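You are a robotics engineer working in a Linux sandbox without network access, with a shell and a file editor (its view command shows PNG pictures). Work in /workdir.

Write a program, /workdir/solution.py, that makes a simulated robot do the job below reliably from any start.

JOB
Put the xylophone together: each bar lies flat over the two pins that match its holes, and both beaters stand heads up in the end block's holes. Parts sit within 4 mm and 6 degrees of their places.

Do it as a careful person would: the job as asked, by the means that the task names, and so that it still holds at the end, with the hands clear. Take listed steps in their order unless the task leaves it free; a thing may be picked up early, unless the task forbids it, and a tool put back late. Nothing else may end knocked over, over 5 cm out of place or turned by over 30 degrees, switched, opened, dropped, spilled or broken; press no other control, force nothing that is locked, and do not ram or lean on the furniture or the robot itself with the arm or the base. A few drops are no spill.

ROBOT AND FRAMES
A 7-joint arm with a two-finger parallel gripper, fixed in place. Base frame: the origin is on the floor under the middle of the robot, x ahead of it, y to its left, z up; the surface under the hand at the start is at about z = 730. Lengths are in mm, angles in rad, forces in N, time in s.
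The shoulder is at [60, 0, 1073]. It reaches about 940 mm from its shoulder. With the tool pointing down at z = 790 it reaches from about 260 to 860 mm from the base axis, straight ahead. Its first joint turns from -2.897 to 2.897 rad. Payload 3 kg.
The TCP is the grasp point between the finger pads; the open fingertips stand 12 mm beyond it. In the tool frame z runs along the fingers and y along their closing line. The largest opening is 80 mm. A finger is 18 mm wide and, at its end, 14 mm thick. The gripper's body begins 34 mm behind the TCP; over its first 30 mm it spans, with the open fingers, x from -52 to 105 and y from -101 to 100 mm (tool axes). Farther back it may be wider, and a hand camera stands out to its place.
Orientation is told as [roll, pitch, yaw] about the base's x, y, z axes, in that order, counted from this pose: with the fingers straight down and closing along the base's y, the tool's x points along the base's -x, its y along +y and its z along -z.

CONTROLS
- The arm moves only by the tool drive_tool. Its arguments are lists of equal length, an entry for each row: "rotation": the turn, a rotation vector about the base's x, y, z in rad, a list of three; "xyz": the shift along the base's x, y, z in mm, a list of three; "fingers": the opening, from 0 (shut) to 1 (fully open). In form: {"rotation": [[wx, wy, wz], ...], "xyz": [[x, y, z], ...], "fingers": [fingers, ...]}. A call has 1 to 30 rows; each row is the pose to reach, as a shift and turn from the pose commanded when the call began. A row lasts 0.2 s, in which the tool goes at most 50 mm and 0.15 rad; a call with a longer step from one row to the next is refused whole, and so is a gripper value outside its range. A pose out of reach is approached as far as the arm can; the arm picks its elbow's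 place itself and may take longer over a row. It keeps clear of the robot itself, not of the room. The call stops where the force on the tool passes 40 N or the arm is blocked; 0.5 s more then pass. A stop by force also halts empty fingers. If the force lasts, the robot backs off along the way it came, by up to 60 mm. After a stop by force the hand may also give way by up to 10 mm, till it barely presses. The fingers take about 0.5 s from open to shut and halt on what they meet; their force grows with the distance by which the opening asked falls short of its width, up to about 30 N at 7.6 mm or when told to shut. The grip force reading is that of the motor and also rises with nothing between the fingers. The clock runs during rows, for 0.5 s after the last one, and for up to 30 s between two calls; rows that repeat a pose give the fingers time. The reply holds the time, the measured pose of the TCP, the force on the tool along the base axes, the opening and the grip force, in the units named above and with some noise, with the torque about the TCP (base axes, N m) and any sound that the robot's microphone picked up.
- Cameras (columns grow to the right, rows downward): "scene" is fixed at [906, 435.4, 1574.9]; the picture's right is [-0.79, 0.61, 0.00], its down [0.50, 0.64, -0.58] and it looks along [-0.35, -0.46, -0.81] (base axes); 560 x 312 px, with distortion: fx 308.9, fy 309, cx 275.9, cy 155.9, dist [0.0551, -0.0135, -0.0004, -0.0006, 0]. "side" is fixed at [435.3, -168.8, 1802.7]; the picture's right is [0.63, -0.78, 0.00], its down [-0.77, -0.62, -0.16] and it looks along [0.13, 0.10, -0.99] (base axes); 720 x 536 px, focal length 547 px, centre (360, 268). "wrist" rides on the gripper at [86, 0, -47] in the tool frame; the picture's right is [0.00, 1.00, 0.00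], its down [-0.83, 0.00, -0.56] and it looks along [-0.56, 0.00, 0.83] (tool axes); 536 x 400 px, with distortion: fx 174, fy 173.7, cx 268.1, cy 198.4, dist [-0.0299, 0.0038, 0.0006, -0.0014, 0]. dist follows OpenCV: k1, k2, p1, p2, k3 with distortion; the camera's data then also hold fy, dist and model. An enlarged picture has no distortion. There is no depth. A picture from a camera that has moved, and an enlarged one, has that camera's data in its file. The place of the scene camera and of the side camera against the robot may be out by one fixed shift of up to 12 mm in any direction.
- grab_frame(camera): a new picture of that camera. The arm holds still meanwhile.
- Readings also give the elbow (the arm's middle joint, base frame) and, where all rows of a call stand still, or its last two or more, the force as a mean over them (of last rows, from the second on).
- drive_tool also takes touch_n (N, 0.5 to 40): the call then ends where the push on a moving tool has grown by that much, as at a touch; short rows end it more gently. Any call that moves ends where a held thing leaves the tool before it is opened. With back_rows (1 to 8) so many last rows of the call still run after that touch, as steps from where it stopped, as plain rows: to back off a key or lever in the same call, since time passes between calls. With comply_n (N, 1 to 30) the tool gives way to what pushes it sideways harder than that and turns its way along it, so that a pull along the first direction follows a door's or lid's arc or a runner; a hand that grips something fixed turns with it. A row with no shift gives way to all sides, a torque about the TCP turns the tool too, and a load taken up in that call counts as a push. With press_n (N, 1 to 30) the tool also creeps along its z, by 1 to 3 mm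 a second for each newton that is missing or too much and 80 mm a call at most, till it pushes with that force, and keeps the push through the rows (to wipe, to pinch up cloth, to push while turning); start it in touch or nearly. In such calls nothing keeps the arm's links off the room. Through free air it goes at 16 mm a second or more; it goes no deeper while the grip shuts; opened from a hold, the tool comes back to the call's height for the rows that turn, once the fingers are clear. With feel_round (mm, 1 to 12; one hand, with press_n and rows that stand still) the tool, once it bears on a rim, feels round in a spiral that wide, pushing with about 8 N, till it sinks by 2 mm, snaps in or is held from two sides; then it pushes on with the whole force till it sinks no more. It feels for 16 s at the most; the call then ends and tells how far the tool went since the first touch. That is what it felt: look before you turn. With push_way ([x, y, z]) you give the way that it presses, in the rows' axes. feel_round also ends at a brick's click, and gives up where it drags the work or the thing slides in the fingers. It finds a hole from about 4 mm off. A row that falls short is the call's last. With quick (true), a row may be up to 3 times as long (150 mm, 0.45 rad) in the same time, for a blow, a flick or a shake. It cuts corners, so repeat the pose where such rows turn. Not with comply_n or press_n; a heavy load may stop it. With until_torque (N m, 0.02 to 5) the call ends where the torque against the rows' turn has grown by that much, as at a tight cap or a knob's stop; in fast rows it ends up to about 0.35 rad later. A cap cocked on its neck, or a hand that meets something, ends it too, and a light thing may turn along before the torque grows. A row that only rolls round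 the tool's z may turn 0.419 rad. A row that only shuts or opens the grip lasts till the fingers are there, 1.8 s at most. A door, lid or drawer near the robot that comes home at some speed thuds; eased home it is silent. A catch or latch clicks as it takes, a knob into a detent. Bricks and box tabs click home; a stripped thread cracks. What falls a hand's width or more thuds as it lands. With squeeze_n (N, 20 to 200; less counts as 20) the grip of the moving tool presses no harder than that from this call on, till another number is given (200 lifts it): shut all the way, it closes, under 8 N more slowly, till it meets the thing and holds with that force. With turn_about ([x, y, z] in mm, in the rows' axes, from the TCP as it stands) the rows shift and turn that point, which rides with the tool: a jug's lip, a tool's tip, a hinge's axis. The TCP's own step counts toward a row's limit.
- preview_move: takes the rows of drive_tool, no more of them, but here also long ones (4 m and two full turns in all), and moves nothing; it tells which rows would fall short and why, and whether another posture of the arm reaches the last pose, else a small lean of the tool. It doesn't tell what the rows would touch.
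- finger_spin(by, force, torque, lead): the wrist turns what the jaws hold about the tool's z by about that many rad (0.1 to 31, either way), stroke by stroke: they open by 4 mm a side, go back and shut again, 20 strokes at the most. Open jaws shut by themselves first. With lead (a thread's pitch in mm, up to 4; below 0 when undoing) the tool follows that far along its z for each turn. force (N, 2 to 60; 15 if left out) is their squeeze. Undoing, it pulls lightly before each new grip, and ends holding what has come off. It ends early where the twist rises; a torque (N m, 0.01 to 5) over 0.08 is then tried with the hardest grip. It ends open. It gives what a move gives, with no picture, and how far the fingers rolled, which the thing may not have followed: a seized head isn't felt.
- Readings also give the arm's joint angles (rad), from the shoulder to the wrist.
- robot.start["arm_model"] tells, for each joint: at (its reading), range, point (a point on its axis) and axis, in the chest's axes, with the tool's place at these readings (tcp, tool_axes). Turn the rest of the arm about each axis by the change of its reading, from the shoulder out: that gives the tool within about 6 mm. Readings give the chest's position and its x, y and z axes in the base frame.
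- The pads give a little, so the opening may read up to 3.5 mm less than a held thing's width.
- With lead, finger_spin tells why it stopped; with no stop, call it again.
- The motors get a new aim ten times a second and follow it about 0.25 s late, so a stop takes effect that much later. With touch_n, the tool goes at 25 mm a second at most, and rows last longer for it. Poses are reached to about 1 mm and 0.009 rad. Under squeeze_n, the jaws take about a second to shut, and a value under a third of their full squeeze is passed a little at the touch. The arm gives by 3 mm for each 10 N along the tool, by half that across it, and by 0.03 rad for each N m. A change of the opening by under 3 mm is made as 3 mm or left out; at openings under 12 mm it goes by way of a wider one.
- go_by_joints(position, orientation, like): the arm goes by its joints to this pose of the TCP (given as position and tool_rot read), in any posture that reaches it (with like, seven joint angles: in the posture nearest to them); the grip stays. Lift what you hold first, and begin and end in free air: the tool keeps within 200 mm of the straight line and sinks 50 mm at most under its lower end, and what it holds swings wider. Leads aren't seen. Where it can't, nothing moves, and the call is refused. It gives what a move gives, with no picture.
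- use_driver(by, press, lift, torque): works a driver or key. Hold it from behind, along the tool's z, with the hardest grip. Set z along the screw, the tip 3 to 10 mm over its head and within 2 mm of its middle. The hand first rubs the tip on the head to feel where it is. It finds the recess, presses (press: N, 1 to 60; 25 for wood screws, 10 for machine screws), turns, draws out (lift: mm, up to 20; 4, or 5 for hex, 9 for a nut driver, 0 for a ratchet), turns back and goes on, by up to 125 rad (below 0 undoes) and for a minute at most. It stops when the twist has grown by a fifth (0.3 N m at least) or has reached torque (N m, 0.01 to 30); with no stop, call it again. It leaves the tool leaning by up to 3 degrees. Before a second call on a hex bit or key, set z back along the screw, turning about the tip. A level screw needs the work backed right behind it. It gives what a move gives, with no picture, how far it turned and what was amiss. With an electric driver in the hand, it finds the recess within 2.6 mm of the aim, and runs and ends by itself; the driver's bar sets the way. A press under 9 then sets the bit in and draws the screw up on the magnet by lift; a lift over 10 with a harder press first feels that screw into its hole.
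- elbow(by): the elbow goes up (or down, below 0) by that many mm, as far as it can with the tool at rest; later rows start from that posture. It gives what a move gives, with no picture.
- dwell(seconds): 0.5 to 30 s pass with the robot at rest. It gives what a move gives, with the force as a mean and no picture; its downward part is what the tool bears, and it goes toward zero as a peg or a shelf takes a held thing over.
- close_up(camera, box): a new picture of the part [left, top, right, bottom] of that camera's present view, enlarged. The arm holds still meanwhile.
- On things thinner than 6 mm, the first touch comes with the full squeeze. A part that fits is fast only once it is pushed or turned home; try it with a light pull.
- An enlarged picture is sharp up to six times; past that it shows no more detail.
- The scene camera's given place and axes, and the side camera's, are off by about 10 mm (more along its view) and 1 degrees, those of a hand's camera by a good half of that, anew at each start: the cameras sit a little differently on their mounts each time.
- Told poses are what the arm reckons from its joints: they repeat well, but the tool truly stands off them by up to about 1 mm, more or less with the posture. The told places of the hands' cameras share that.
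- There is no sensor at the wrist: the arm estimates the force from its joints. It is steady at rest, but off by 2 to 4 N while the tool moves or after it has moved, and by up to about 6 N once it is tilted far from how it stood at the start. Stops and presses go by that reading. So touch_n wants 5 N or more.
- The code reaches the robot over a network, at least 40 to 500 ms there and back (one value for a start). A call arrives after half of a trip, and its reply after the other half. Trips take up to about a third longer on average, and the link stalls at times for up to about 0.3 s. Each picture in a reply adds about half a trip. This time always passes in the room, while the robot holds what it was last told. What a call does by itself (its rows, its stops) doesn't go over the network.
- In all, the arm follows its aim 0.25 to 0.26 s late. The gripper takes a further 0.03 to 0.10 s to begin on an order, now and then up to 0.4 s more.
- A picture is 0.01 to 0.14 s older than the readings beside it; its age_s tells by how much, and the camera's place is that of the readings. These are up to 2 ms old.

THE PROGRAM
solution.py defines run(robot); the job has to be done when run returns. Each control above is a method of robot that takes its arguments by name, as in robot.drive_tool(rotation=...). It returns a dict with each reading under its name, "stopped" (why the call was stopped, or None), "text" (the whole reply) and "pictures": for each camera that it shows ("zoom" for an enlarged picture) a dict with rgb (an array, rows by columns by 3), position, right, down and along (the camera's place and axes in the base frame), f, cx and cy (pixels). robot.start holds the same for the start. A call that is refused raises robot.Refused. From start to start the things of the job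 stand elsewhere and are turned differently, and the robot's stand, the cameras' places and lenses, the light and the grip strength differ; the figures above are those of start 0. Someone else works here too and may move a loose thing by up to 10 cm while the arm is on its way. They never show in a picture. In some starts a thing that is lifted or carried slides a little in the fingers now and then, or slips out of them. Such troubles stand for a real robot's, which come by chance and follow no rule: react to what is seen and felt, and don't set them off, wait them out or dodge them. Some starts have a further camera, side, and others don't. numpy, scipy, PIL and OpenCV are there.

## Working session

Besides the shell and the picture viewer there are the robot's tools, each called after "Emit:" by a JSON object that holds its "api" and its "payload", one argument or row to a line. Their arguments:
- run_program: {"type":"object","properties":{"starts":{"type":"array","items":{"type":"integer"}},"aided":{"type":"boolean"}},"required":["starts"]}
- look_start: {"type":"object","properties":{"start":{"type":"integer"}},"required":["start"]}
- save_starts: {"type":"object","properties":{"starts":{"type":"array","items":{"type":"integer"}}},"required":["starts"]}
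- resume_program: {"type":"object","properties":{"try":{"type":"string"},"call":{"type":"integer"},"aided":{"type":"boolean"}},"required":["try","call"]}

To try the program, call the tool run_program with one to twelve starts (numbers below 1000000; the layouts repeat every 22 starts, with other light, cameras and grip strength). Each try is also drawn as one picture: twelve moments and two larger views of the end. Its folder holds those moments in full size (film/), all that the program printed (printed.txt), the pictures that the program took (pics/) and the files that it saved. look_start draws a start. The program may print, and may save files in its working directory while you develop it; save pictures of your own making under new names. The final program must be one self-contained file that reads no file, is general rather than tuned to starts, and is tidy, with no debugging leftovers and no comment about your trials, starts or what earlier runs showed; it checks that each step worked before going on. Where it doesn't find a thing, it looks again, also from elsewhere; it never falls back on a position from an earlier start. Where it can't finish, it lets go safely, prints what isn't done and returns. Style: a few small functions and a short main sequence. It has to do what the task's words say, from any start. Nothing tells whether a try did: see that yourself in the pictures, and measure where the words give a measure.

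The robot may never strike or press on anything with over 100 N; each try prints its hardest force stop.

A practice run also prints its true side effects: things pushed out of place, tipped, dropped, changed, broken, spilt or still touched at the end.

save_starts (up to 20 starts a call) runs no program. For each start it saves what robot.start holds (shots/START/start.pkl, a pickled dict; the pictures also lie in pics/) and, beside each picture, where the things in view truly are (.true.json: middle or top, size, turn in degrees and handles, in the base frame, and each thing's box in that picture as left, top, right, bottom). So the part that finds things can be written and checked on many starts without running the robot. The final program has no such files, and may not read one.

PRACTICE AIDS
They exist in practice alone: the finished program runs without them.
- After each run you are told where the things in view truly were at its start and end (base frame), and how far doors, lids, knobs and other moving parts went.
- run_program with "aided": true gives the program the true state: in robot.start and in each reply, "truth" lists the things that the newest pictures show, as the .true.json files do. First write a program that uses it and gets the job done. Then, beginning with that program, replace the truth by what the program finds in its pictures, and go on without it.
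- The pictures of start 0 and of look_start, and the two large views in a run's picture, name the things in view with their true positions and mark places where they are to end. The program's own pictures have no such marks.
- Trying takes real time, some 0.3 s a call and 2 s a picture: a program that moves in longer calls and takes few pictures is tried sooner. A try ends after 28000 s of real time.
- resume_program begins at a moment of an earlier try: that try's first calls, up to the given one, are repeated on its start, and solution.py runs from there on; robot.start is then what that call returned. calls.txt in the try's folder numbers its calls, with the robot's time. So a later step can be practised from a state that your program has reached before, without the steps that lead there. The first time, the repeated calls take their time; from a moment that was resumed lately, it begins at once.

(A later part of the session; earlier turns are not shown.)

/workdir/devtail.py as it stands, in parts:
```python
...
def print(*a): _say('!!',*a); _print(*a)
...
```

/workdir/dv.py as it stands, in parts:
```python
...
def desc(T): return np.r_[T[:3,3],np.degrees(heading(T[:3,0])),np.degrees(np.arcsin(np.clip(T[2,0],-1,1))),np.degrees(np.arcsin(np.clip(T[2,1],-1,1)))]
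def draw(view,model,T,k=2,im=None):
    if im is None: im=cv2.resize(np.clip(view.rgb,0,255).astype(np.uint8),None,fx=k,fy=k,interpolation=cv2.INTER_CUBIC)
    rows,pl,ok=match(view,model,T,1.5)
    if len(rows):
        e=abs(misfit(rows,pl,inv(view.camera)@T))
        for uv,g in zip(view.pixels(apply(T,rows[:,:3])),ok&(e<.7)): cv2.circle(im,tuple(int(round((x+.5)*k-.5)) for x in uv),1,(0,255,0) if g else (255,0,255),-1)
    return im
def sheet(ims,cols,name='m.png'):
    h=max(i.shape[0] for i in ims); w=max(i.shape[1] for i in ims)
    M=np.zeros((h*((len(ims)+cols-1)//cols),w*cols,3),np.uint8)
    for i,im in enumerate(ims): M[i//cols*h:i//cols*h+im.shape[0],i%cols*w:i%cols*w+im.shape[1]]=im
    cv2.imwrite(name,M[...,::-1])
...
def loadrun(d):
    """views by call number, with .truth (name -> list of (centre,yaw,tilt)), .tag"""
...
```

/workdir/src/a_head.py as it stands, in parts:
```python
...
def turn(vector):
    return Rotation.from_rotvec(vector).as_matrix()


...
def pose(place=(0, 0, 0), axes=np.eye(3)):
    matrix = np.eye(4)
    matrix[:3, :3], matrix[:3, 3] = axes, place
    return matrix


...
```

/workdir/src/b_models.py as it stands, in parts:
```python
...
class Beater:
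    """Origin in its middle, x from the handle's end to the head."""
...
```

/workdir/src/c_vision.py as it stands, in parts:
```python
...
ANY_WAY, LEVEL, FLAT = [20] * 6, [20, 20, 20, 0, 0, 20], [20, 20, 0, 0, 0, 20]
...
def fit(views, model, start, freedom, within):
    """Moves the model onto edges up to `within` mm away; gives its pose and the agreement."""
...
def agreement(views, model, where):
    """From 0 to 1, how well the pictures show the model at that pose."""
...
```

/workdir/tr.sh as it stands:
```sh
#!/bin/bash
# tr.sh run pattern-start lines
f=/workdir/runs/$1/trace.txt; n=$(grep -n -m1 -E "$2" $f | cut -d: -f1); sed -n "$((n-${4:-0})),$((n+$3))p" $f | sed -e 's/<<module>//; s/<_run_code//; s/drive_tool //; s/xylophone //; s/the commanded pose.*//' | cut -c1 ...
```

```bash
cd /workdir; for s in 1 2 3 5 7 8 9 21; do echo == $s; grep -E "see_in_hand" runs/013_start$s/trace.txt | awk '{for(i=1;i<=NF;i++) if($i=="moved"){x=substr($(i+1),2); z=$(i+3); p=$(i+5); if (x*x+z*z+p*p>2.5) print}}' | cut -c1-170 | head -8; grep -c find_again runs/013_start$s/trace.txt; done; ./tr.sh 013_start3 "!! purple" 22 10 150
```

```text
== 1
4
== 2
    see_in_hand blue bar 1.00 [677.0 -26.9 819.6 0.0 0.1 -0.0] moved [0.7 -0.0 -3.5 0.1 0.0 -0.0] hand -0.7 -0.0 12.8 179.9 -0.0 0.0
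    see_in_hand yellow bar 1.00 [676.4 83.9 820.4 0.1 0.2 -0.3] moved [-0.1 -0.1 -2.2 0.1 0.1 -0.0] hand 0.1 -0.1 11.5 179.9 -0.1 0.0
    see_in_hand red bar 0.97 [676.9 157.3 820.0 0.3 -0.2 0.0] moved [-0.1 -0.0 -2.7 0.0 -0.1 0.0] hand 0.1 -0.0 12.1 180.0 0.1 -0.0
0
== 3
2
== 5
    see_in_hand beater 0.98 [659.7 -283.4 868.3 48.9 87.9 -0.1] moved [-0.0 -0.0 -0.5 -0.0 2.1 0.0] hand -6.7 -0.1 -0.4 0.0 2.1 0.0
41
== 7
    see_in_hand pink bar 0.99 [620.1 407.4 819.0 45.3 0.1 0.1] moved [0.1 0.2 -3.4 -0.0 -0.0 -0.0] hand -0.1 0.2 12.7 -180.0 0.0 0.0
    see_in_hand red bar 1.00 [436.7 590.4 820.9 45.3 -0.1 0.1] moved [0.3 0.1 -2.3 -0.0 0.0 0.0] hand -0.3 0.1 11.7 -180.0 -0.0 -0.0
    see_in_hand beater 0.92 [676.0 400.3 867.6 119.4 89.1 0.1] moved [0.2 -0.0 -1.4 -0.0 1.0 0.0] hand -5.5 0.1 -0.6 0.0 1.3 0.0
0
== 8
    see_in_hand orange bar 1.00 [677.6 -30.5 819.0 0.0 0.1 -0.1] moved [0.1 -0.1 -3.9 0.0 0.2 -0.0] hand -0.1 -0.1 13.3 180.0 -0.2 0.0
    see_in_hand red bar 1.00 [676.1 6.3 819.8 0.3 -0.2 0.3] moved [-0.2 -0.1 -3.4 0.0 -0.0 0.0] hand 0.2 -0.1 12.7 180.0 0.0 -0.0
16
== 9
0
== 21
    see_in_hand pink bar 0.76 [627.1 -302.1 823.4 0.1 0.4 -0.2] moved [4.0 -0.4 -0.1 -0.0 -0.0 -0.0] hand -0.0 -0.4 9.4 -180.0 0.0 0.0
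    see_in_hand pink bar 0.76 [627.1 -302.1 823.4 0.1 0.4 -0.2] moved [-3.5 -0.4 -0.3 -0.0 2.9 0.0] hand -0.0 -0.4 9.4 -180.0 0.0 0.0
    see_in_hand pink bar 0.76 [627.1 -302.1 823.4 0.1 0.4 -0.2] moved [0.5 -0.4 -0.1 -0.0 2.9 0.0] hand -0.0 -0.4 9.4 -180.0 0.0 0.0
    see_in_hand pink bar 0.76 [627.1 -302.1 823.4 0.1 0.4 -0.2] moved [-4.0 -0.4 -0.1 -0.0 -0.0 -0.0] hand -0.0 -0.4 9.4 -180.0 0.0 0.0
    see_in_hand pink bar 0.45 [644.3 -301.0 831.5 1.8 -12.6 0.1] moved [-4.7 0.7 0.5 1.7 1.3 -0.0] hand -17.3 0.7 1.4 178.3 13.0 -0.4
20
    see_frame frame 0.88 [676.8 -30.8 740.9 0.0 0.0 0.0] moved [-0.3 0.1 0.0 -0.0 0.0 0.0] 
    sits_right orange bar 0.96 [676.2 69.7 788.5 0.3 0.0 -0.2] moved [-0.5 -0.1 1.0 0.3 0.0 -0.2] 
90 move<travel<hover_over 17 t 201.8 [596.9, -325.0, 828.9] [-1.1, -1.1, 0.5] w 42.9 q [0.1, 0.7, -0.7, 1.9, 0.7, 0.8, 0.6]  
91 look confirm<hover_over<pick_up 392
    loose purple bar 0.99 [596.6 -325.8 755.2 90.0 0.0 0.0] from [597.0 -324.7 754.5 90.1 0.0 0.0]
92 move<pick_up<fit_part 3 t 204.0 [597.1, -325.3, 788.3] [-0.9, -1.2, 0.3] w 42.9 q [0.1, 0.8, -0.6, 1.9, 0.7, 0.7, 0.6]  
93 feel_to<pick_up<fit_part 7 t 206.3 [596.5, -326.0, 764.8] [-2.4, -1.2, -0.2] w 42.9 q [0.0, 0.8, -0.6, 1.8, 0.7, 0.7, 0.6]  
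94 grip<pick_up<fit_part 3 t 207.9 [596.6, -326.1, 764.2] [-2.5, -1.6, -0.2] w 24.0 q [0.0, 0.8, -0.6, 1.8, 0.7, 0.7, 0.6]  
95 move<pick_up<fit_part 6 t 210.0 [596.8, -325.6, 814.8] [-1.1, -0.6, -1.5] w 24.0 q [0.1, 0.8, -0.7, 1.9, 0.7, 0.8, 0.6]  
96 move<travel<line_up 17 t 213.0 [654.4, -174.5, 833.0] [-1.2, -1.7, -0.8] w 0.0 q [0.2, 0.6, -0.5, 1.9, 0.4, 0.7, -0.1] stopped in row 12: the held 
!! purple bar: stopped in row 12: the held thing left the tool; 
97 grip<recover<fit_part 3 t 214.5 [654.4, -174.3, 832.9] [-1.1, -1.4, -0.9] w 0.0 q [0.2, 0.6, -0.5, 1.9, 0.4, 0.7, -0.1]  
98 grip<recover<fit_part 3 t 216.2 [654.4, -174.3, 832.9] [-1.1, -1.4, -0.8] w 20.0 q [0.2, 0.6, -0.5, 1.9, 0.4, 0.7, -0.1]  
99 recover<fit_part 5 t 218.1 [653.8, -174.5, 873.4] [0.2, -1.1, -0.8] w 20.0 q [0.2, 0.5, -0.5, 1.9, 0.4, 0.8, -0.1]  
100 move<travel<hover_over 4 t 220.0 [654.9, -174.6, 898.3] [-0.8, -0.4, -0.6] w 42.9 q [0.2, 0.5, -0.5, 1.9, 0.3, 0.8, -0.1]  
101 look confirm<hover_over<pick_up 392
       TRUE purple bar [646.0, -196.0, 785.0] -34.0 0
       TRUE pink bar [677.0, -151.0, 788.0] 179.0 0
    loose purple bar 0.21 [632.2 -167.3 860.7 -21.0 -17.2 -14.3] from [654.4 -174.3 823.6 -24.9 -0.2 -0.3]
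102 move<travel<overview 7 t 222.9 [640.4, -169.6, 942.4] [-0.8, -2.1, -0.5] w 42.9 q [0.2, 0.4, -0.5, 2.0, 0.2, 0.8, -0.4]  
103 look overview<find_again<hover_over 161
104 look confirm<<genexpr><see_part 550
    loose purple bar 0.97 [648.4 -195.9 780.2 145.6 -2.0 -5.4] from [647.8 -196.6 781.2 145.4 0.0 0.0]
105 move<travel<hover_over 10 t 229.3 [659.4, -204.7, 854.9] [-1.0, -0.8, 1.4] w 42.9 q [0.1, 0.6, -0.4, 1.9, 0.5, 0.7, -0.1]  
106 look confirm<hover_over<pick_up 351
    loose purple bar 0.93 [646.4 -196.2 784.7 145.6 0.0 0.0] from [648.4 -195.9 780.2 145.6 -2.0 -5.4]
107 move<pick_up<fit_part 3 t 231.6 [646.1, -196.0, 817.8] [-1.4, -0.9, 1.8] w 32.9 q [0.2, 0.7, -0.5, 1.9, 0.5, 0.7, -0.0]  
108 feel_to<pick_up<fit_part 7 t 233.9 [646.6, -196.0, 794.1] [-1.3, -1.7, 1.1] w 32.9 q [0.1, 0.7, -0.5, 1.9, 0.5, 0.6, -0.1]  
109 grip<pick_up<fit_part 3 t 235.5 [646.7, -195.9, 794.2] [-1.3, -1.6, 1.2] w 24.0 q [0.1, 0.7, -0.5, 1.9, 0.5, 0.6, -0.1]  
110 move<pick_up<fit_part 6 t 237.6 [645.6, -196.3, 844.1] [0.1, -0.6, -0.9] w 24.0 q [0.2, 0.6, -0.5, 1.9, 0.4, 0.7, -0.0]  
111 move<travel<line_up 9 t 240.2 [676.3, -115.2, 832.8] [-0.8, 0.1, -0.8] w 24.0 q [0.2, 0.6, -0.4, 1.9, 0.3, 0.7, -0.4]  
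112 look line_up<seat_bar<fit_part 161
       TRUE purple bar [676.0, -115.0, 824.0] 0.0 0
```

```bash
cd /workdir; ./tr.sh 013_start3 "!! red" 14 5 150; ./tr.sh 013_start9 "!! orange" 14 5 150; for s in 1 2 3 9; do grep -A40 "find_frame_again<inspect" runs/013_start$s/trace.txt | grep -E "sits_right|see_frame" | cut -c1-130; echo; done
```

```text
146 move<pick_up<fit_part 3 t 309.6 [596.7, 264.7, 788.6] [-0.3, -0.8, -1.2] w 42.9 q [0.5, 0.6, -0.0, 2.0, 0.0, 0.5, -1.1]  
147 feel_to<pick_up<fit_part 8 t 312.1 [596.3, 264.6, 764.0] [-0.8, -0.1, 0.0] w 42.9 q [0.5, 0.7, -0.0, 2.0, 0.0, 0.5, -1.1]  
148 grip<pick_up<fit_part 3 t 313.8 [596.2, 264.6, 764.1] [-0.9, -0.5, 0.4] w 24.0 q [0.5, 0.7, -0.0, 2.0, 0.0, 0.5, -1.1]  
149 move<pick_up<fit_part 6 t 315.9 [596.8, 265.1, 815.0] [-1.0, -1.9, -1.0] w 24.0 q [0.5, 0.5, -0.0, 2.0, 0.0, 0.6, -1.1]  
150 move<travel<line_up 17 t 317.7 [616.0, 226.5, 833.0] [-1.0, -0.8, 1.3] w 0.0 q [0.5, 0.5, -0.1, 2.0, 0.1, 0.6, -0.9] stopped in row 5: the held th
!! red bar: stopped in row 5: the held thing left the tool; 
151 grip<recover<fit_part 3 t 319.1 [616.1, 226.6, 833.1] [-1.4, -0.9, 1.5] w 0.0 q [0.5, 0.5, -0.1, 2.0, 0.1, 0.6, -0.9]  
152 grip<recover<fit_part 3 t 320.8 [616.1, 226.6, 833.1] [-1.4, -0.9, 1.5] w 20.0 q [0.5, 0.5, -0.1, 2.0, 0.1, 0.6, -0.9]  
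153 recover<fit_part 5 t 322.7 [615.9, 226.5, 872.7] [-1.0, -0.4, 0.5] w 20.0 q [0.5, 0.4, -0.1, 2.0, 0.1, 0.7, -0.9]  
154 move<travel<hover_over 4 t 324.6 [615.8, 226.2, 897.9] [-1.3, -0.4, 0.0] w 42.9 q [0.5, 0.4, -0.1, 2.0, 0.1, 0.7, -0.9]  
155 look confirm<hover_over<pick_up 272
       TRUE red bar [611.0, 245.0, 755.0] -103.0 0
    loose red bar 0.34 [610.9 225.2 819.1 77.6 -2.9 -41.9] from [616.1 226.6 823.8 68.5 0.1 0.2]
156 move<travel<overview 14 t 328.9 [602.4, 230.9, 942.4] [-0.7, -1.0, 0.2] w 42.9 q [0.7, 0.3, -0.3, 2.1, 0.1, 0.8, 0.3]  
157 look overview<find_again<hover_over 161
158 look confirm<<genexpr><see_part 548
    loose red bar 1.00 [610.5 244.7 755.4 77.2 0.0 0.0] from [610.4 244.5 755.1 77.2 0.0 0.0]
159 move<travel<hover_over 15 t 336.8 [610.8, 245.3, 829.9] [-0.4, 0.5, -0.4] w 42.9 q [0.5, 0.5, -0.1, 2.0, 0.1, 0.6, -1.0]  
160 look confirm<hover_over<pick_up 269
    loose red bar 1.00 [610.3 244.8 755.4 77.3 0.0 0.0] from [610.5 244.7 755.4 77.2 0.0 0.0]
    loose orange bar 0.97 [733.6 273.6 756.3 135.0 0.0 0.0] from [733.2 274.0 755.1 135.1 0.0 0.0]
79 move<pick_up<fit_part 3 t 146.8 [733.4, 273.6, 789.7] [-1.8, 0.1, 1.0] w 43.2 q [0.8, 1.0, -0.5, 1.4, 0.6, 0.9, 0.9]  
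80 feel_to<pick_up<fit_part 8 t 148.9 [734.2, 273.9, 765.4] [0.2, -0.9, 1.0] w 43.2 q [0.7, 1.1, -0.5, 1.4, 0.6, 0.9, 0.9]  
81 grip<pick_up<fit_part 3 t 150.3 [734.2, 273.9, 765.5] [0.4, -0.7, 1.2] w 24.3 q [0.7, 1.1, -0.5, 1.4, 0.6, 0.9, 0.9]  
82 move<pick_up<fit_part 6 t 151.9 [733.2, 273.2, 815.3] [0.6, 1.2, 0.5] w 0.0 q [0.8, 1.0, -0.5, 1.4, 0.5, 0.9, 0.9] stopped in row 6: the held thing
!! orange bar: stopped in row 6: the held thing left the tool; 
83 grip<recover<fit_part 3 t 153.1 [733.4, 273.2, 815.3] [0.6, 1.0, 0.5] w 0.0 q [0.8, 1.0, -0.5, 1.4, 0.5, 0.9, 0.9]  
84 grip<recover<fit_part 3 t 154.4 [733.4, 273.2, 815.4] [0.5, 1.3, 0.5] w 20.0 q [0.8, 1.0, -0.5, 1.4, 0.5, 0.9, 0.9]  
85 recover<fit_part 5 t 156.0 [733.0, 273.2, 855.3] [-0.4, -0.1, -1.3] w 20.0 q [0.8, 0.9, -0.5, 1.4, 0.5, 1.0, 0.9]  
86 move<travel<hover_over 4 t 157.6 [732.7, 273.1, 879.9] [0.4, -0.7, -0.1] w 42.9 q [0.8, 0.8, -0.5, 1.4, 0.5, 1.0, 0.9]  
87 look confirm<hover_over<pick_up 259
       TRUE orange bar [729.0, 270.0, 755.0] -45.0 0
    loose orange bar 0.93 [729.1 269.6 755.8 135.4 0.0 0.0] from [733.4 273.2 806.0 135.0 -0.1 -0.1]
88 move<travel<hover_over 5 t 159.3 [729.0, 269.2, 829.8] [-0.9, 0.0, 0.7] w 42.9 q [0.8, 0.9, -0.5, 1.4, 0.5, 0.9, 0.9]  
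89 look confirm<hover_over<pick_up 257
    loose orange bar 0.97 [728.8 269.5 756.3 135.4 0.0 0.0] from [729.1 269.6 755.8 135.4 0.0 0.0]
90 move<pick_up<fit_part 3 t 160.7 [729.1, 269.7, 789.5] [-1.0, 0.1, 1.5] w 42.9 q [0.7, 1.0, -0.5, 1.4, 0.5, 0.9, 0.9]  
91 feel_to<pick_up<fit_part 7 t 162.7 [729.1, 269.6, 766.0] [-2.0, 0.4, 2.3] w 42.9 q [0.7, 1.0, -0.5, 1.4, 0.5, 0.8, 0.9]  
92 grip<pick_up<fit_part 3 t 164.0 [729.1, 269.6, 766.0] [-2.0, 0.6, 2.3] w 24.3 q [0.7, 1.0, -0.5, 1.4, 0.5, 0.8, 0.9]  
93 move<pick_up<fit_part 6 t 165.8 [729.0, 269.6, 815.3] [-1.3, 1.7, -2.3] w 24.3 q [0.8, 0.9, -0.5, 1.4, 0.5, 0.9, 0.9]  
    see_frame frame 0.87 [626.0 -30.3 741.2 0.2 0.0 0.0] moved [-0.1 -0.2 0.0 0.1 0.0 0.0] 
    sits_right pink bar 0.95 [627.2 -151.8 787.6 0.3 0.2 -0.6] moved [0.9 -0.1 -0.1 0.2 0.2 -0.6] 
    sits_right blue bar 0.65 [628.2 -78.1 784.2 0.3 1.2 -2.9] moved [2.0 -0.4 -3.5 0.1 1.2 -2.9] 
    sits_right green bar 0.87 [629.1 -1.2 782.0 -0.5 2.8 0.3] moved [3.2 2.5 -5.7 -0.6 2.8 0.3] 
    sits_right orange bar 0.96 [626.3 70.8 788.7 0.2 -0.0 0.8] moved [0.5 0.5 1.0 0.1 -0.0 0.8] 
    sits_right purple bar 0.88 [626.8 -114.5 787.3 0.1 -0.1 -0.1] moved [0.5 0.2 -0.5 -0.1 -0.1 -0.1] 
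    sits_right teal bar 0.97 [625.9 -39.5 788.4 0.4 0.1 0.3] moved [-0.2 1.2 0.7 0.2 0.1 0.3] 
    sits_right yellow bar 0.96 [626.0 33.6 788.9 0.3 -0.1 0.2] moved [0.1 0.3 1.2 0.1 -0.1 0.2] 
    sits_right red bar 0.97 [626.0 108.0 788.5 -0.5 0.0 0.6] moved [0.3 0.7 0.7 -0.7 0.0 0.6] 
    sits_right beater 0.97 [652.1 -187.9 830.0 -139.5 87.8 1.1] moved [0.6 -2.0 -1.4 -1.1 -1.9 -0.0] 
    sits_right beater 0.08 [592.2 -165.4 898.2 112.2 39.4 43.0] moved [68.8 -18.9 12.8 -47.1 21.3 8.7] 

    see_frame frame 0.89 [676.0 20.0 740.4 0.1 0.0 0.0] moved [-0.2 -0.6 0.0 0.1 0.0 0.0] 
    sits_right pink bar 0.93 [676.9 -100.7 786.7 0.5 0.1 -0.4] moved [0.7 0.7 -0.3 0.4 0.1 -0.4] 
    sits_right blue bar 0.91 [679.1 -28.8 781.3 0.5 1.8 -7.6] moved [3.0 -1.4 -5.7 0.4 1.8 -7.6] 
    sits_right green bar 0.93 [677.6 48.0 783.3 -0.1 1.8 1.9] moved [1.7 1.4 -3.7 -0.2 1.8 1.9] 
    sits_right orange bar 0.96 [675.9 120.4 788.2 0.4 -0.4 0.8] moved [0.1 -0.2 1.2 0.3 -0.4 0.8] 
    sits_right purple bar 0.55 [679.9 -69.9 782.3 1.6 3.8 -37.6] moved [3.7 -5.5 -4.7 1.5 3.8 -37.6] 
    sits_right teal bar 0.97 [675.8 10.4 787.4 0.1 0.2 0.5] moved [-0.3 0.8 0.4 -0.0 0.2 0.5] 
    sits_right yellow bar 0.88 [676.1 83.8 788.2 0.3 -0.6 0.6] moved [0.2 0.2 1.2 0.2 -0.6 0.6] 
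    sits_right red bar 0.98 [676.4 157.6 787.6 0.3 -0.2 0.5] moved [0.7 0.0 0.6 0.2 -0.2 0.5] 
    sits_right beater 0.97 [708.1 -137.3 829.1 -13.8 86.9 -3.0] moved [0.3 3.7 0.9 3.0 0.3 -0.0] 
    sits_right beater 0.83 [650.4 -134.6 829.3 -30.3 86.5 -3.5] moved [0.5 0.0 3.3 3.5 0.6 -0.0] 

    see_frame frame 0.85 [676.3 -31.2 740.9 -0.0 0.0 0.0] moved [-0.4 -0.4 0.0 0.1 0.0 0.0] 
    sits_right pink bar 0.95 [677.3 -153.3 787.3 0.0 0.2 -0.5] moved [1.0 -0.7 -0.2 0.0 0.2 -0.5] 
    sits_right blue bar 0.88 [680.1 -79.3 781.6 0.5 2.3 -9.3] moved [3.7 -0.7 -5.9 0.5 2.3 -9.3] 
    sits_right green bar 0.83 [676.9 -4.0 787.9 0.4 0.2 0.5] moved [0.6 0.6 0.5 0.4 0.2 0.5] 
    sits_right orange bar 0.96 [676.2 71.2 788.1 0.4 -0.0 0.7] moved [-0.1 1.8 0.6 0.5 -0.0 0.7] 
    sits_right purple bar 0.93 [677.6 -115.4 787.4 0.2 -0.2 -1.0] moved [1.3 0.2 -0.0 0.2 -0.2 -1.0] 
    sits_right teal bar 0.97 [676.9 -40.6 787.9 0.0 0.1 -0.0] moved [0.6 1.0 0.4 0.0 0.1 -0.0] 
    sits_right yellow bar 0.97 [676.2 33.2 788.4 0.3 -0.1 0.6] moved [-0.1 0.8 0.9 0.3 -0.1 0.6] 
    sits_right red bar 0.98 [677.0 107.5 787.7 -0.2 -0.1 0.6] moved [0.7 1.2 0.3 -0.2 -0.1 0.6] 
    sits_right beater 0.97 [707.2 -190.3 829.7 -53.5 85.6 -3.4] moved [0.4 3.3 -1.2 3.4 -2.7 0.1] 
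    sits_right beater 0.75 [650.2 -183.1 829.3 12.4 87.4 -1.6] moved [0.1 -1.8 5.1 1.6 2.1 -0.0] 

    see_frame frame 0.89 [536.0 491.8 741.5 45.1 0.0 0.0] moved [0.1 -0.2 0.0 0.0 0.0 0.0] 
    sits_right pink bar 0.95 [622.3 406.3 788.6 45.1 0.0 -0.8] moved [0.5 -0.1 0.5 0.0 0.0 -0.8] 
    sits_right blue bar 0.69 [571.9 460.1 784.0 45.4 1.7 -4.9] moved [3.0 -0.5 -4.1 0.4 1.7 -4.9] 
    sits_right green bar 0.79 [516.8 511.3 788.6 45.0 0.3 0.2] moved [0.3 0.8 0.5 -0.0 0.3 0.2] 
    sits_right orange bar 0.96 [465.0 562.7 789.2 45.1 -0.1 0.2] moved [0.1 -0.3 1.1 0.1 -0.1 0.2] 
    sits_right purple bar 0.83 [596.5 432.2 787.8 45.1 -0.3 -0.6] moved [0.6 -0.5 -0.3 0.1 -0.3 -0.6] 
    sits_right teal bar 0.92 [544.8 486.2 784.4 45.5 1.5 2.7] moved [2.3 0.2 -3.7 0.4 1.5 2.7] 
    sits_right yellow bar 0.97 [490.5 537.0 789.3 45.1 -0.2 0.4] moved [-0.1 0.4 1.2 0.0 -0.2 0.4] 
    sits_right red bar 0.97 [438.5 590.2 788.4 44.9 -0.1 0.5] moved [0.8 0.9 0.3 -0.2 -0.1 0.5] 
    sits_right beater 0.99 [665.8 400.5 830.8 -169.5 87.3 2.5] moved [1.0 -1.1 0.3 -2.5 0.9 0.0] 
    sits_right beater 0.73 [622.9 361.9 830.6 -64.2 88.6 -0.5] moved [0.7 -4.3 1.2 0.5 -1.3 0.0] 
```

```bash
cd /workdir; ./tr.sh 013_start1 "find_again" 10 5 150; grep -n "find_again" runs/013_start1/trace.txt | cut -c1-100; echo; ./tr.sh 013_start21 "see_in_hand pink" 10 8 170; ./tr.sh 013_start21 "!! beater: a pose" 3 12 170;  ./tr.sh 013_start8 "!! beater: a pose" 3 12 170
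```

```text
159 move<travel<hover_over 20 t 304.8 [736.4, 233.1, 965.5] [0.2, 0.3, -0.8] w 16.8 q [0.8, 0.7, -0.7, 1.5, 0.6, 1.1, 1.6]  
160 move<travel<hover_over 6 t 306.6 [741.9, 262.9, 828.2] [-1.3, 1.6, 0.5] w 16.8 q [0.8, 1.0, -0.6, 1.4, 0.6, 1.0, 1.6]  
161 look confirm<hover_over<pick_up 287
    loose beater 0.27 [745.3 281.5 846.8 97.6 -4.2 0.3] from [742.2 256.3 762.5 90.0 0.0 0.0]
162 move<travel<overview 17 t 311.1 [728.6, 254.9, 947.1] [1.2, -0.4, 0.1] w 16.8 q [0.7, 0.7, -0.4, 1.5, 0.3, 1.1, 0.2]  
163 look overview<find_again<hover_over 161
       TRUE spider plant [840.0, 636.0, 1106.0] -90.0 0
164 look confirm<<genexpr><see_part 282
    loose beater 0.33 [679.6 377.5 799.8 176.1 -6.5 -0.2] from [681.0 372.6 807.6 -179.9 0.0 0.0]
165 look confirm<<genexpr><see_part 356
    loose beater 0.32 [618.8 104.8 816.5 -18.8 -9.6 -0.7] from [612.1 104.5 815.0 -10.3 0.0 0.0]
166 move<travel<overview 10 t 322.5 [732.1, 246.0, 947.2] [-0.5, 1.0, -0.3] w 16.8 q [0.6, 0.7, -0.3, 1.5, 0.2, 1.1, -0.5]  
167 look overview<find_again<hover_over 161
168 look confirm<<genexpr><see_part 617
    loose beater 0.38 [640.3 77.2 712.8 32.7 -24.1 -0.0] from [625.4 90.3 743.5 29.4 0.0 0.0]
169 look confirm<<genexpr><see_part 615
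268:163 look overview<find_again<hover_over 161
275:167 look overview<find_again<hover_over 161
281:171 look overview<survey<find_again 161
285:174 look overview<survey<find_again 161

    loose pink bar 0.88 [611.8 115.4 755.6 90.1 0.0 0.0] from [611.9 115.0 754.3 90.0 0.0 0.0]
40 move<pick_up<fit_part 3 t 92.0 [611.8, 114.5, 789.2] [-0.6, 0.6, -0.8] w 43.1 q [0.6, 0.6, -0.4, 2.1, 0.4, 0.5, -1.6]  
41 feel_to<pick_up<fit_part 8 t 94.4 [612.2, 115.7, 765.2] [0.5, -0.3, 1.1] w 43.1 q [0.6, 0.6, -0.3, 2.1, 0.5, 0.5, -1.7]  
42 grip<pick_up<fit_part 3 t 96.0 [612.2, 115.5, 765.2] [0.4, -0.2, 1.4] w 24.2 q [0.6, 0.6, -0.3, 2.1, 0.5, 0.5, -1.7]  
43 move<pick_up<fit_part 6 t 98.0 [611.5, 115.0, 815.0] [-0.1, 0.9, -0.9] w 24.2 q [0.6, 0.5, -0.4, 2.2, 0.4, 0.5, -1.6]  
44 move<travel<line_up 17 t 102.2 [627.0, -301.7, 832.8] [-0.3, 1.0, -0.2] w 24.2 q [0.2, 0.8, -0.7, 1.8, 0.7, 0.8, -0.9]  
45 look line_up<seat_bar<fit_part 161
       TRUE pink bar [627.0, -302.0, 823.0] -180.0 0
    see_in_hand pink bar 0.76 [627.1 -302.1 823.4 0.1 0.4 -0.2] moved [0.0 -0.4 -0.1 -0.0 -0.0 -0.0] hand -0.0 -0.4 9.4 -180.0 0.0 0.0
    see_in_hand pink bar 0.76 [627.1 -302.1 823.4 0.1 0.4 -0.2] moved [0.0 -0.4 -0.1 -0.0 -0.0 -0.0] hand -0.0 -0.4 9.4 -180.0 0.0 0.0
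    see_in_hand pink bar 0.76 [627.1 -302.1 823.4 0.1 0.4 -0.2] moved [4.0 -0.4 -0.1 -0.0 -0.0 -0.0] hand -0.0 -0.4 9.4 -180.0 0.0 0.0
    see_in_hand pink bar 0.76 [627.1 -302.1 823.4 0.1 0.4 -0.2] moved [-3.5 -0.4 -0.3 -0.0 2.9 0.0] hand -0.0 -0.4 9.4 -180.0 0.0 0.0
    see_in_hand pink bar 0.76 [627.1 -302.1 823.4 0.1 0.4 -0.2] moved [0.5 -0.4 -0.1 -0.0 2.9 0.0] hand -0.0 -0.4 9.4 -180.0 0.0 0.0
    see_in_hand pink bar 0.76 [627.1 -302.1 823.4 0.1 0.4 -0.2] moved [-4.0 -0.4 -0.1 -0.0 -0.0 -0.0] hand -0.0 -0.4 9.4 -180.0 0.0 0.0
    see_in_hand pink bar 0.45 [644.3 -301.0 831.5 1.8 -12.6 0.1] moved [-4.7 0.7 0.5 1.7 1.3 -0.0] hand -17.3 0.7 1.4 178.3 13.0 -0.4
    see_frame frame 0.89 [627.0 -180.4 741.2 -0.0 0.0 0.0] moved [0.4 -0.1 0.0 -0.1 0.0 0.0] 
46 move<seat_bar<fit_part 3 t 106.5 [626.6, -302.0, 824.6] [-0.1, 0.4, 0.1] w 24.2 q [0.2, 0.8, -0.7, 1.8, 0.7, 0.8, -0.9]  
47 feel_to<seat_bar<fit_part 15 t 110.3 [627.3, -301.5, 798.3] [0.1, -1.0, 0.7] w 24.2 q [0.1, 0.8, -0.7, 1.8, 0.7, 0.8, -0.9]  
48 grip<let_go<seat_bar 3 t 111.9 [627.3, -301.3, 798.0] [-0.3, -0.2, -1.0] w 32.2 q [0.1, 0.8, -0.7, 1.8, 0.7, 0.8, -0.9]  
150 move<travel<line_up 20 t 317.9 [673.1, -363.9, 903.0] [2.3, -1.7, 1.1] w 6.5 q [-0.8, 1.2, -0.1, 0.8, 1.3, 1.9, 0.4]  
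151 move<travel<line_up 8 t 320.3 [661.1, -346.0, 875.6] [3.1, -3.4, 0.5] w 6.5 q [-0.8, 1.3, -0.1, 0.8, 1.4, 2.0, 0.9]  
152 look line_up<stand_beater<fit_part 730
       TRUE beater [661.0, -345.0, 868.0] 38.0 0
153 look line_up<stand_beater<fit_part 161
    see_in_hand beater 0.99 [661.0 -345.3 869.2 -133.5 89.8 0.1] moved [0.0 -0.0 -0.0 -0.0 -0.0 -0.0] hand -6.4 -0.4 0.6 -0.0 -0.0 0.0
    look hole 0.99 [626.2 -180.5 741.2 0.0 0.0 0.0] moved [-0.4 0.2 0.0 -0.0 0.0 0.0] 
154 move<stand_beater<fit_part 6 t 323.1 [654.5, -338.1, 869.0] [3.3, -3.6, 1.3] w 6.5 q [-0.8, 1.3, -0.1, 0.9, 1.3, 2.0, 0.9]  
155 feel_to<stand_beater<fit_part 20 t 328.0 [654.6, -337.7, 839.8] [3.6, -3.5, 1.0] w 6.5 q [-0.8, 1.4, -0.1, 0.8, 1.3, 2.0, 0.9]  
156 feel_to<stand_beater<fit_part 7 t 329.9 [654.9, -338.7, 837.0] [3.4, -2.9, 2.3] w 6.5 q [-0.8, 1.4, -0.1, 0.8, 1.3, 2.0, 0.9] stopped in row 6: the force on the tool 
157 grip<let_go<stand_beater 3 t 331.5 [654.9, -338.7, 837.0] [3.7, -3.0, 1.8] w 23.6 q [-0.8, 1.4, -0.1, 0.8, 1.3, 2.0, 0.9]  
158 move<stand_beater<fit_part 6 t 333.1 [641.7, -368.4, 837.1] [2.6, -3.5, 1.6] w 23.6 q [-0.9, 1.6, -0.0, 0.4, 1.3, 2.0, 1.0]  REACH
!! beater: a pose is out of reach
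159 grip<recover<fit_part 3 t 334.7 [641.9, -368.4, 837.4] [2.4, -3.2, 1.0] w 31.6 q [-0.9, 1.6, -0.0, 0.4, 1.3, 2.0, 1.0]  
160 recover<fit_part 5 t 336.4 [641.6, -368.2, 876.8] [3.9, -2.5, 1.6] w 31.6 q [-0.9, 1.4, -0.0, 0.8, 1.3, 2.0, 1.0]  
161 move<travel<hover_over 20 t 341.4 [649.0, -352.1, 910.2] [1.3, -6.7, 3.2] w 16.4 q [-0.4, 0.7, -0.3, 1.4, 0.8, 1.3, -0.3]  
155 move<travel<line_up 2 t 281.9 [711.2, -296.3, 875.7] [-0.7, 3.3, -1.4] w 6.8 q [-0.7, 1.3, -0.1, 0.8, 1.5, 1.9, 0.9]  
156 look line_up<stand_beater<fit_part 813
       TRUE beater [711.0, -295.0, 869.0] -98.0 0
157 look line_up<stand_beater<fit_part 161
       TRUE beater [711.0, -296.0, 869.0] -98.0 0
    see_in_hand beater 0.94 [711.3 -295.6 869.0 75.4 89.9 0.0] moved [0.0 0.1 0.0 -0.1 -0.0 -0.0] hand -6.7 -0.1 0.7 -0.0 0.1 0.0
    look hole 1.00 [676.8 -130.3 741.2 -0.1 0.0 0.0] moved [0.1 0.4 0.0 0.0 0.0 0.0] 
158 move<stand_beater<fit_part 6 t 284.0 [704.4, -287.7, 869.9] [0.2, 3.2, -0.2] w 6.8 q [-0.7, 1.3, -0.1, 0.9, 1.5, 1.9, 0.9]  
159 feel_to<stand_beater<fit_part 20 t 288.6 [704.5, -288.3, 839.9] [-1.0, 2.0, -0.4] w 6.6 q [-0.7, 1.4, -0.1, 0.8, 1.5, 1.9, 0.9]  
160 feel_to<stand_beater<fit_part 7 t 290.6 [705.0, -288.3, 836.5] [0.6, 3.0, -0.3] w 6.6 q [-0.7, 1.4, -0.1, 0.8, 1.5, 1.9, 0.9] stopped in row 7: the force on the tool 
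161 grip<let_go<stand_beater 3 t 292.0 [705.0, -288.3, 836.5] [0.7, 2.9, -0.4] w 23.6 q [-0.7, 1.4, -0.1, 0.8, 1.5, 1.9, 0.9]  
162 move<stand_beater<fit_part 7 t 293.8 [688.8, -326.5, 837.3] [-0.2, 2.3, -0.4] w 23.6 q [-0.8, 1.6, -0.1, 0.4, 1.5, 2.0, 1.1]  REACH
!! beater: a pose is out of reach
163 grip<recover<fit_part 3 t 295.0 [688.8, -326.5, 837.4] [-0.3, 2.3, -0.4] w 31.6 q [-0.8, 1.6, -0.1, 0.4, 1.5, 2.0, 1.1]  
164 recover<fit_part 5 t 296.6 [688.9, -326.4, 876.6] [-1.0, 2.3, -0.5] w 31.6 q [-0.8, 1.4, -0.0, 0.8, 1.3, 2.0, 1.0]  
165 move<travel<hover_over 20 t 301.4 [698.7, -302.8, 911.7] [-0.5, 0.5, 3.0] w 16.8 q [-0.4, 0.8, -0.3, 1.4, 0.8, 1.3, -0.2]  
```

```bash
cd /workdir; sed -n 268,300p runs/013_start1/trace.txt | cut -c1-150; grep -n "beater" runs/013_start1/trace.txt | head -8 | cut -c1-150; cat > t12.py <<'E'
from dv import *
V,tags,m,F=loadrun('runs/013_start1')
be=Beater(); T=pose([742.6,255.3,762.3],turn(np.radians(90)*Z))
ims=[]
for n in (161,163,167):
    v=V[n]; print(n,agreement([v],be,T), desc(fit([v],be,T,LEVEL,6)[0]),fit([v],be,T,LEVEL,6)[1]); ims.append(draw(v,be,T,1))
    ims.append(v.raw)
sheet(ims[0::2]+ims[1::2],3)
E
python t12.py
```

```text
163 look overview<find_again<hover_over 161
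       TRUE spider plant [840.0, 636.0, 1106.0] -90.0 0
164 look confirm<<genexpr><see_part 282
    loose beater 0.33 [679.6 377.5 799.8 176.1 -6.5 -0.2] from [681.0 372.6 807.6 -179.9 0.0 0.0]
165 look confirm<<genexpr><see_part 356
    loose beater 0.32 [618.8 104.8 816.5 -18.8 -9.6 -0.7] from [612.1 104.5 815.0 -10.3 0.0 0.0]
166 drive_tool move<travel<overview 10 t 322.5 [732.1, 246.0, 947.2] [-0.5, 1.0, -0.3] w 16.8 q [0.6, 0.7, -0.3, 1.5, 0.2, 1.1, -0.5]  
167 look overview<find_again<hover_over 161
168 look confirm<<genexpr><see_part 617
    loose beater 0.38 [640.3 77.2 712.8 32.7 -24.1 -0.0] from [625.4 90.3 743.5 29.4 0.0 0.0]
169 look confirm<<genexpr><see_part 615
    loose beater 0.23 [625.8 94.9 698.5 15.5 -2.9 0.0] from [618.3 108.0 743.6 13.5 0.0 0.0]
170 drive_tool move<travel<overview 10 t 333.3 [596.6, 258.3, 984.2] [-0.4, 1.2, 0.3] w 16.8 q [0.9, 0.3, -0.4, 2.0, 0.1, 0.9, 0.3]  
171 look overview<survey<find_again 161
172 look confirm<<genexpr><see_part 477
    loose beater 0.21 [591.5 186.8 901.6 157.5 33.2 2.8] from [637.9 118.9 781.2 168.7 0.0 0.0]
173 drive_tool move<travel<overview 20 t 340.6 [597.3, -321.9, 984.3] [0.3, -0.1, 0.1] w 16.8 q [0.1, 0.4, -0.7, 1.9, 0.3, 1.0, -0.8]  
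174 look overview<survey<find_again 161
175 look confirm<<genexpr><see_part 758
    loose beater 0.79 [742.6 -314.5 762.5 -90.0 0.0 0.0] from [747.8 -313.7 760.0 -90.6 0.0 0.0]
176 drive_tool move<travel<hover_over 17 t 347.3 [742.2, -321.3, 828.5] [0.3, 1.3, 1.8] w 16.8 q [-0.2, 1.0, -0.3, 1.2, 0.3, 1.0, -2.1]  
177 look confirm<hover_over<pick_up 287
    loose beater 0.88 [742.6 -315.2 761.8 -89.9 0.0 0.0] from [742.6 -314.5 762.5 -90.0 0.0 0.0]
178 drive_tool move<pick_up<fit_part 3 t 349.0 [743.0, -321.7, 786.5] [1.8, 1.7, 0.8] w 16.8 q [-0.2, 1.1, -0.3, 1.2, 0.3, 0.9, -2.2]  
179 drive_tool feel_to<pick_up<fit_part 7 t 351.0 [742.6, -321.3, 762.8] [0.5, 1.2, -0.7] w 16.8 q [-0.3, 1.1, -0.3, 1.2, 0.3, 0.9, -2.2]  
180 drive_tool grip<pick_up<fit_part 3 t 352.5 [742.5, -321.3, 762.9] [-0.8, 2.5, -0.4] w 6.6 q [-0.3, 1.1, -0.3, 1.2, 0.3, 0.9, -2.2]  
181 drive_tool move<pick_up<fit_part 6 t 354.4 [742.3, -321.9, 812.4] [0.1, 0.0, 0.1] w 6.6 q [-0.2, 1.0, -0.3, 1.2, 0.3, 1.0, -2.1]  
182 look stand_beater<fit_part<<module> 161
       TRUE xylophone beater [742.0, -315.0, 812.0] 180.0 90
    see_in_hand beater 0.96 [742.3 -315.4 811.5 -89.9 -0.3 -0.0] moved [-0.1 -0.0 -0.1 -0.0 0.3 0.0] hand -6.5 -0.0 0.9 -0.0 0.3 0.0
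183 drive_tool move<travel<line_up 20 t 359.4 [691.2, -277.0, 903.7] [0.0, 0.3, -0.3] w 6.6 q [-0.3, 0.6, -0.3, 1.7, 0.9, 1.0, -1.3]  
184 drive_tool move<travel<line_up 20 t 364.1 [632.0, -223.8, 903.5] [-0.5, 1.4, 2.5] w 6.6 q [-0.5, 0.6, -0.2, 2.0, 1.5, 1.4, -0.2]  
185 drive_tool move<travel<line_up 12 t 367.2 [601.5, -197.7, 875.0] [-1.6, -0.1, 1.9] w 6.6 q [-0.6, 0.7, -0.1, 2.0, 1.6, 1.7, 0.4]  
10:       TRUE xylophone beater [743.0, 255.0, 762.0] 0.0 90
11:       TRUE xylophone beater [743.0, -315.0, 762.0] 180.0 90
59:    loose beater 0.81 [742.1 256.3 762.6 90.0 0.0 0.0] from [742.2 255.4 761.7 90.1 0.0 0.0]
61:    loose beater 0.81 [742.2 256.3 762.5 90.0 0.0 0.0] from [764.9 261.5 738.2 91.1 0.0 0.0]
239:    loose beater 0.97 [742.3 255.4 761.7 90.0 0.0 0.0] from [742.1 256.3 762.6 90.0 0.0 0.0]
244:148 look stand_beater<fit_part<<module> 161
245:       TRUE xylophone beater [743.0, 255.0, 813.0] 0.0 90
246:    see_in_hand beater 0.94 [742.4 255.0 812.6 90.0 -0.1 0.0] moved [-0.3 -0.1 -0.6 0.1 0.3 -0.0] hand -6.7 -0.1 0.4 0.1 0.3 -0.0
161 0.0625 [743.4  281.16 837.45  89.89   0.     0.  ] 0.20689655172413793
163 0.08333333333333333 [733.46 246.83 781.42  89.99   0.     0.  ] 0.1875
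167 0.08333333333333333 [722.06 221.26 822.45  90.02   0.     0.  ] 0.08333333333333333
```

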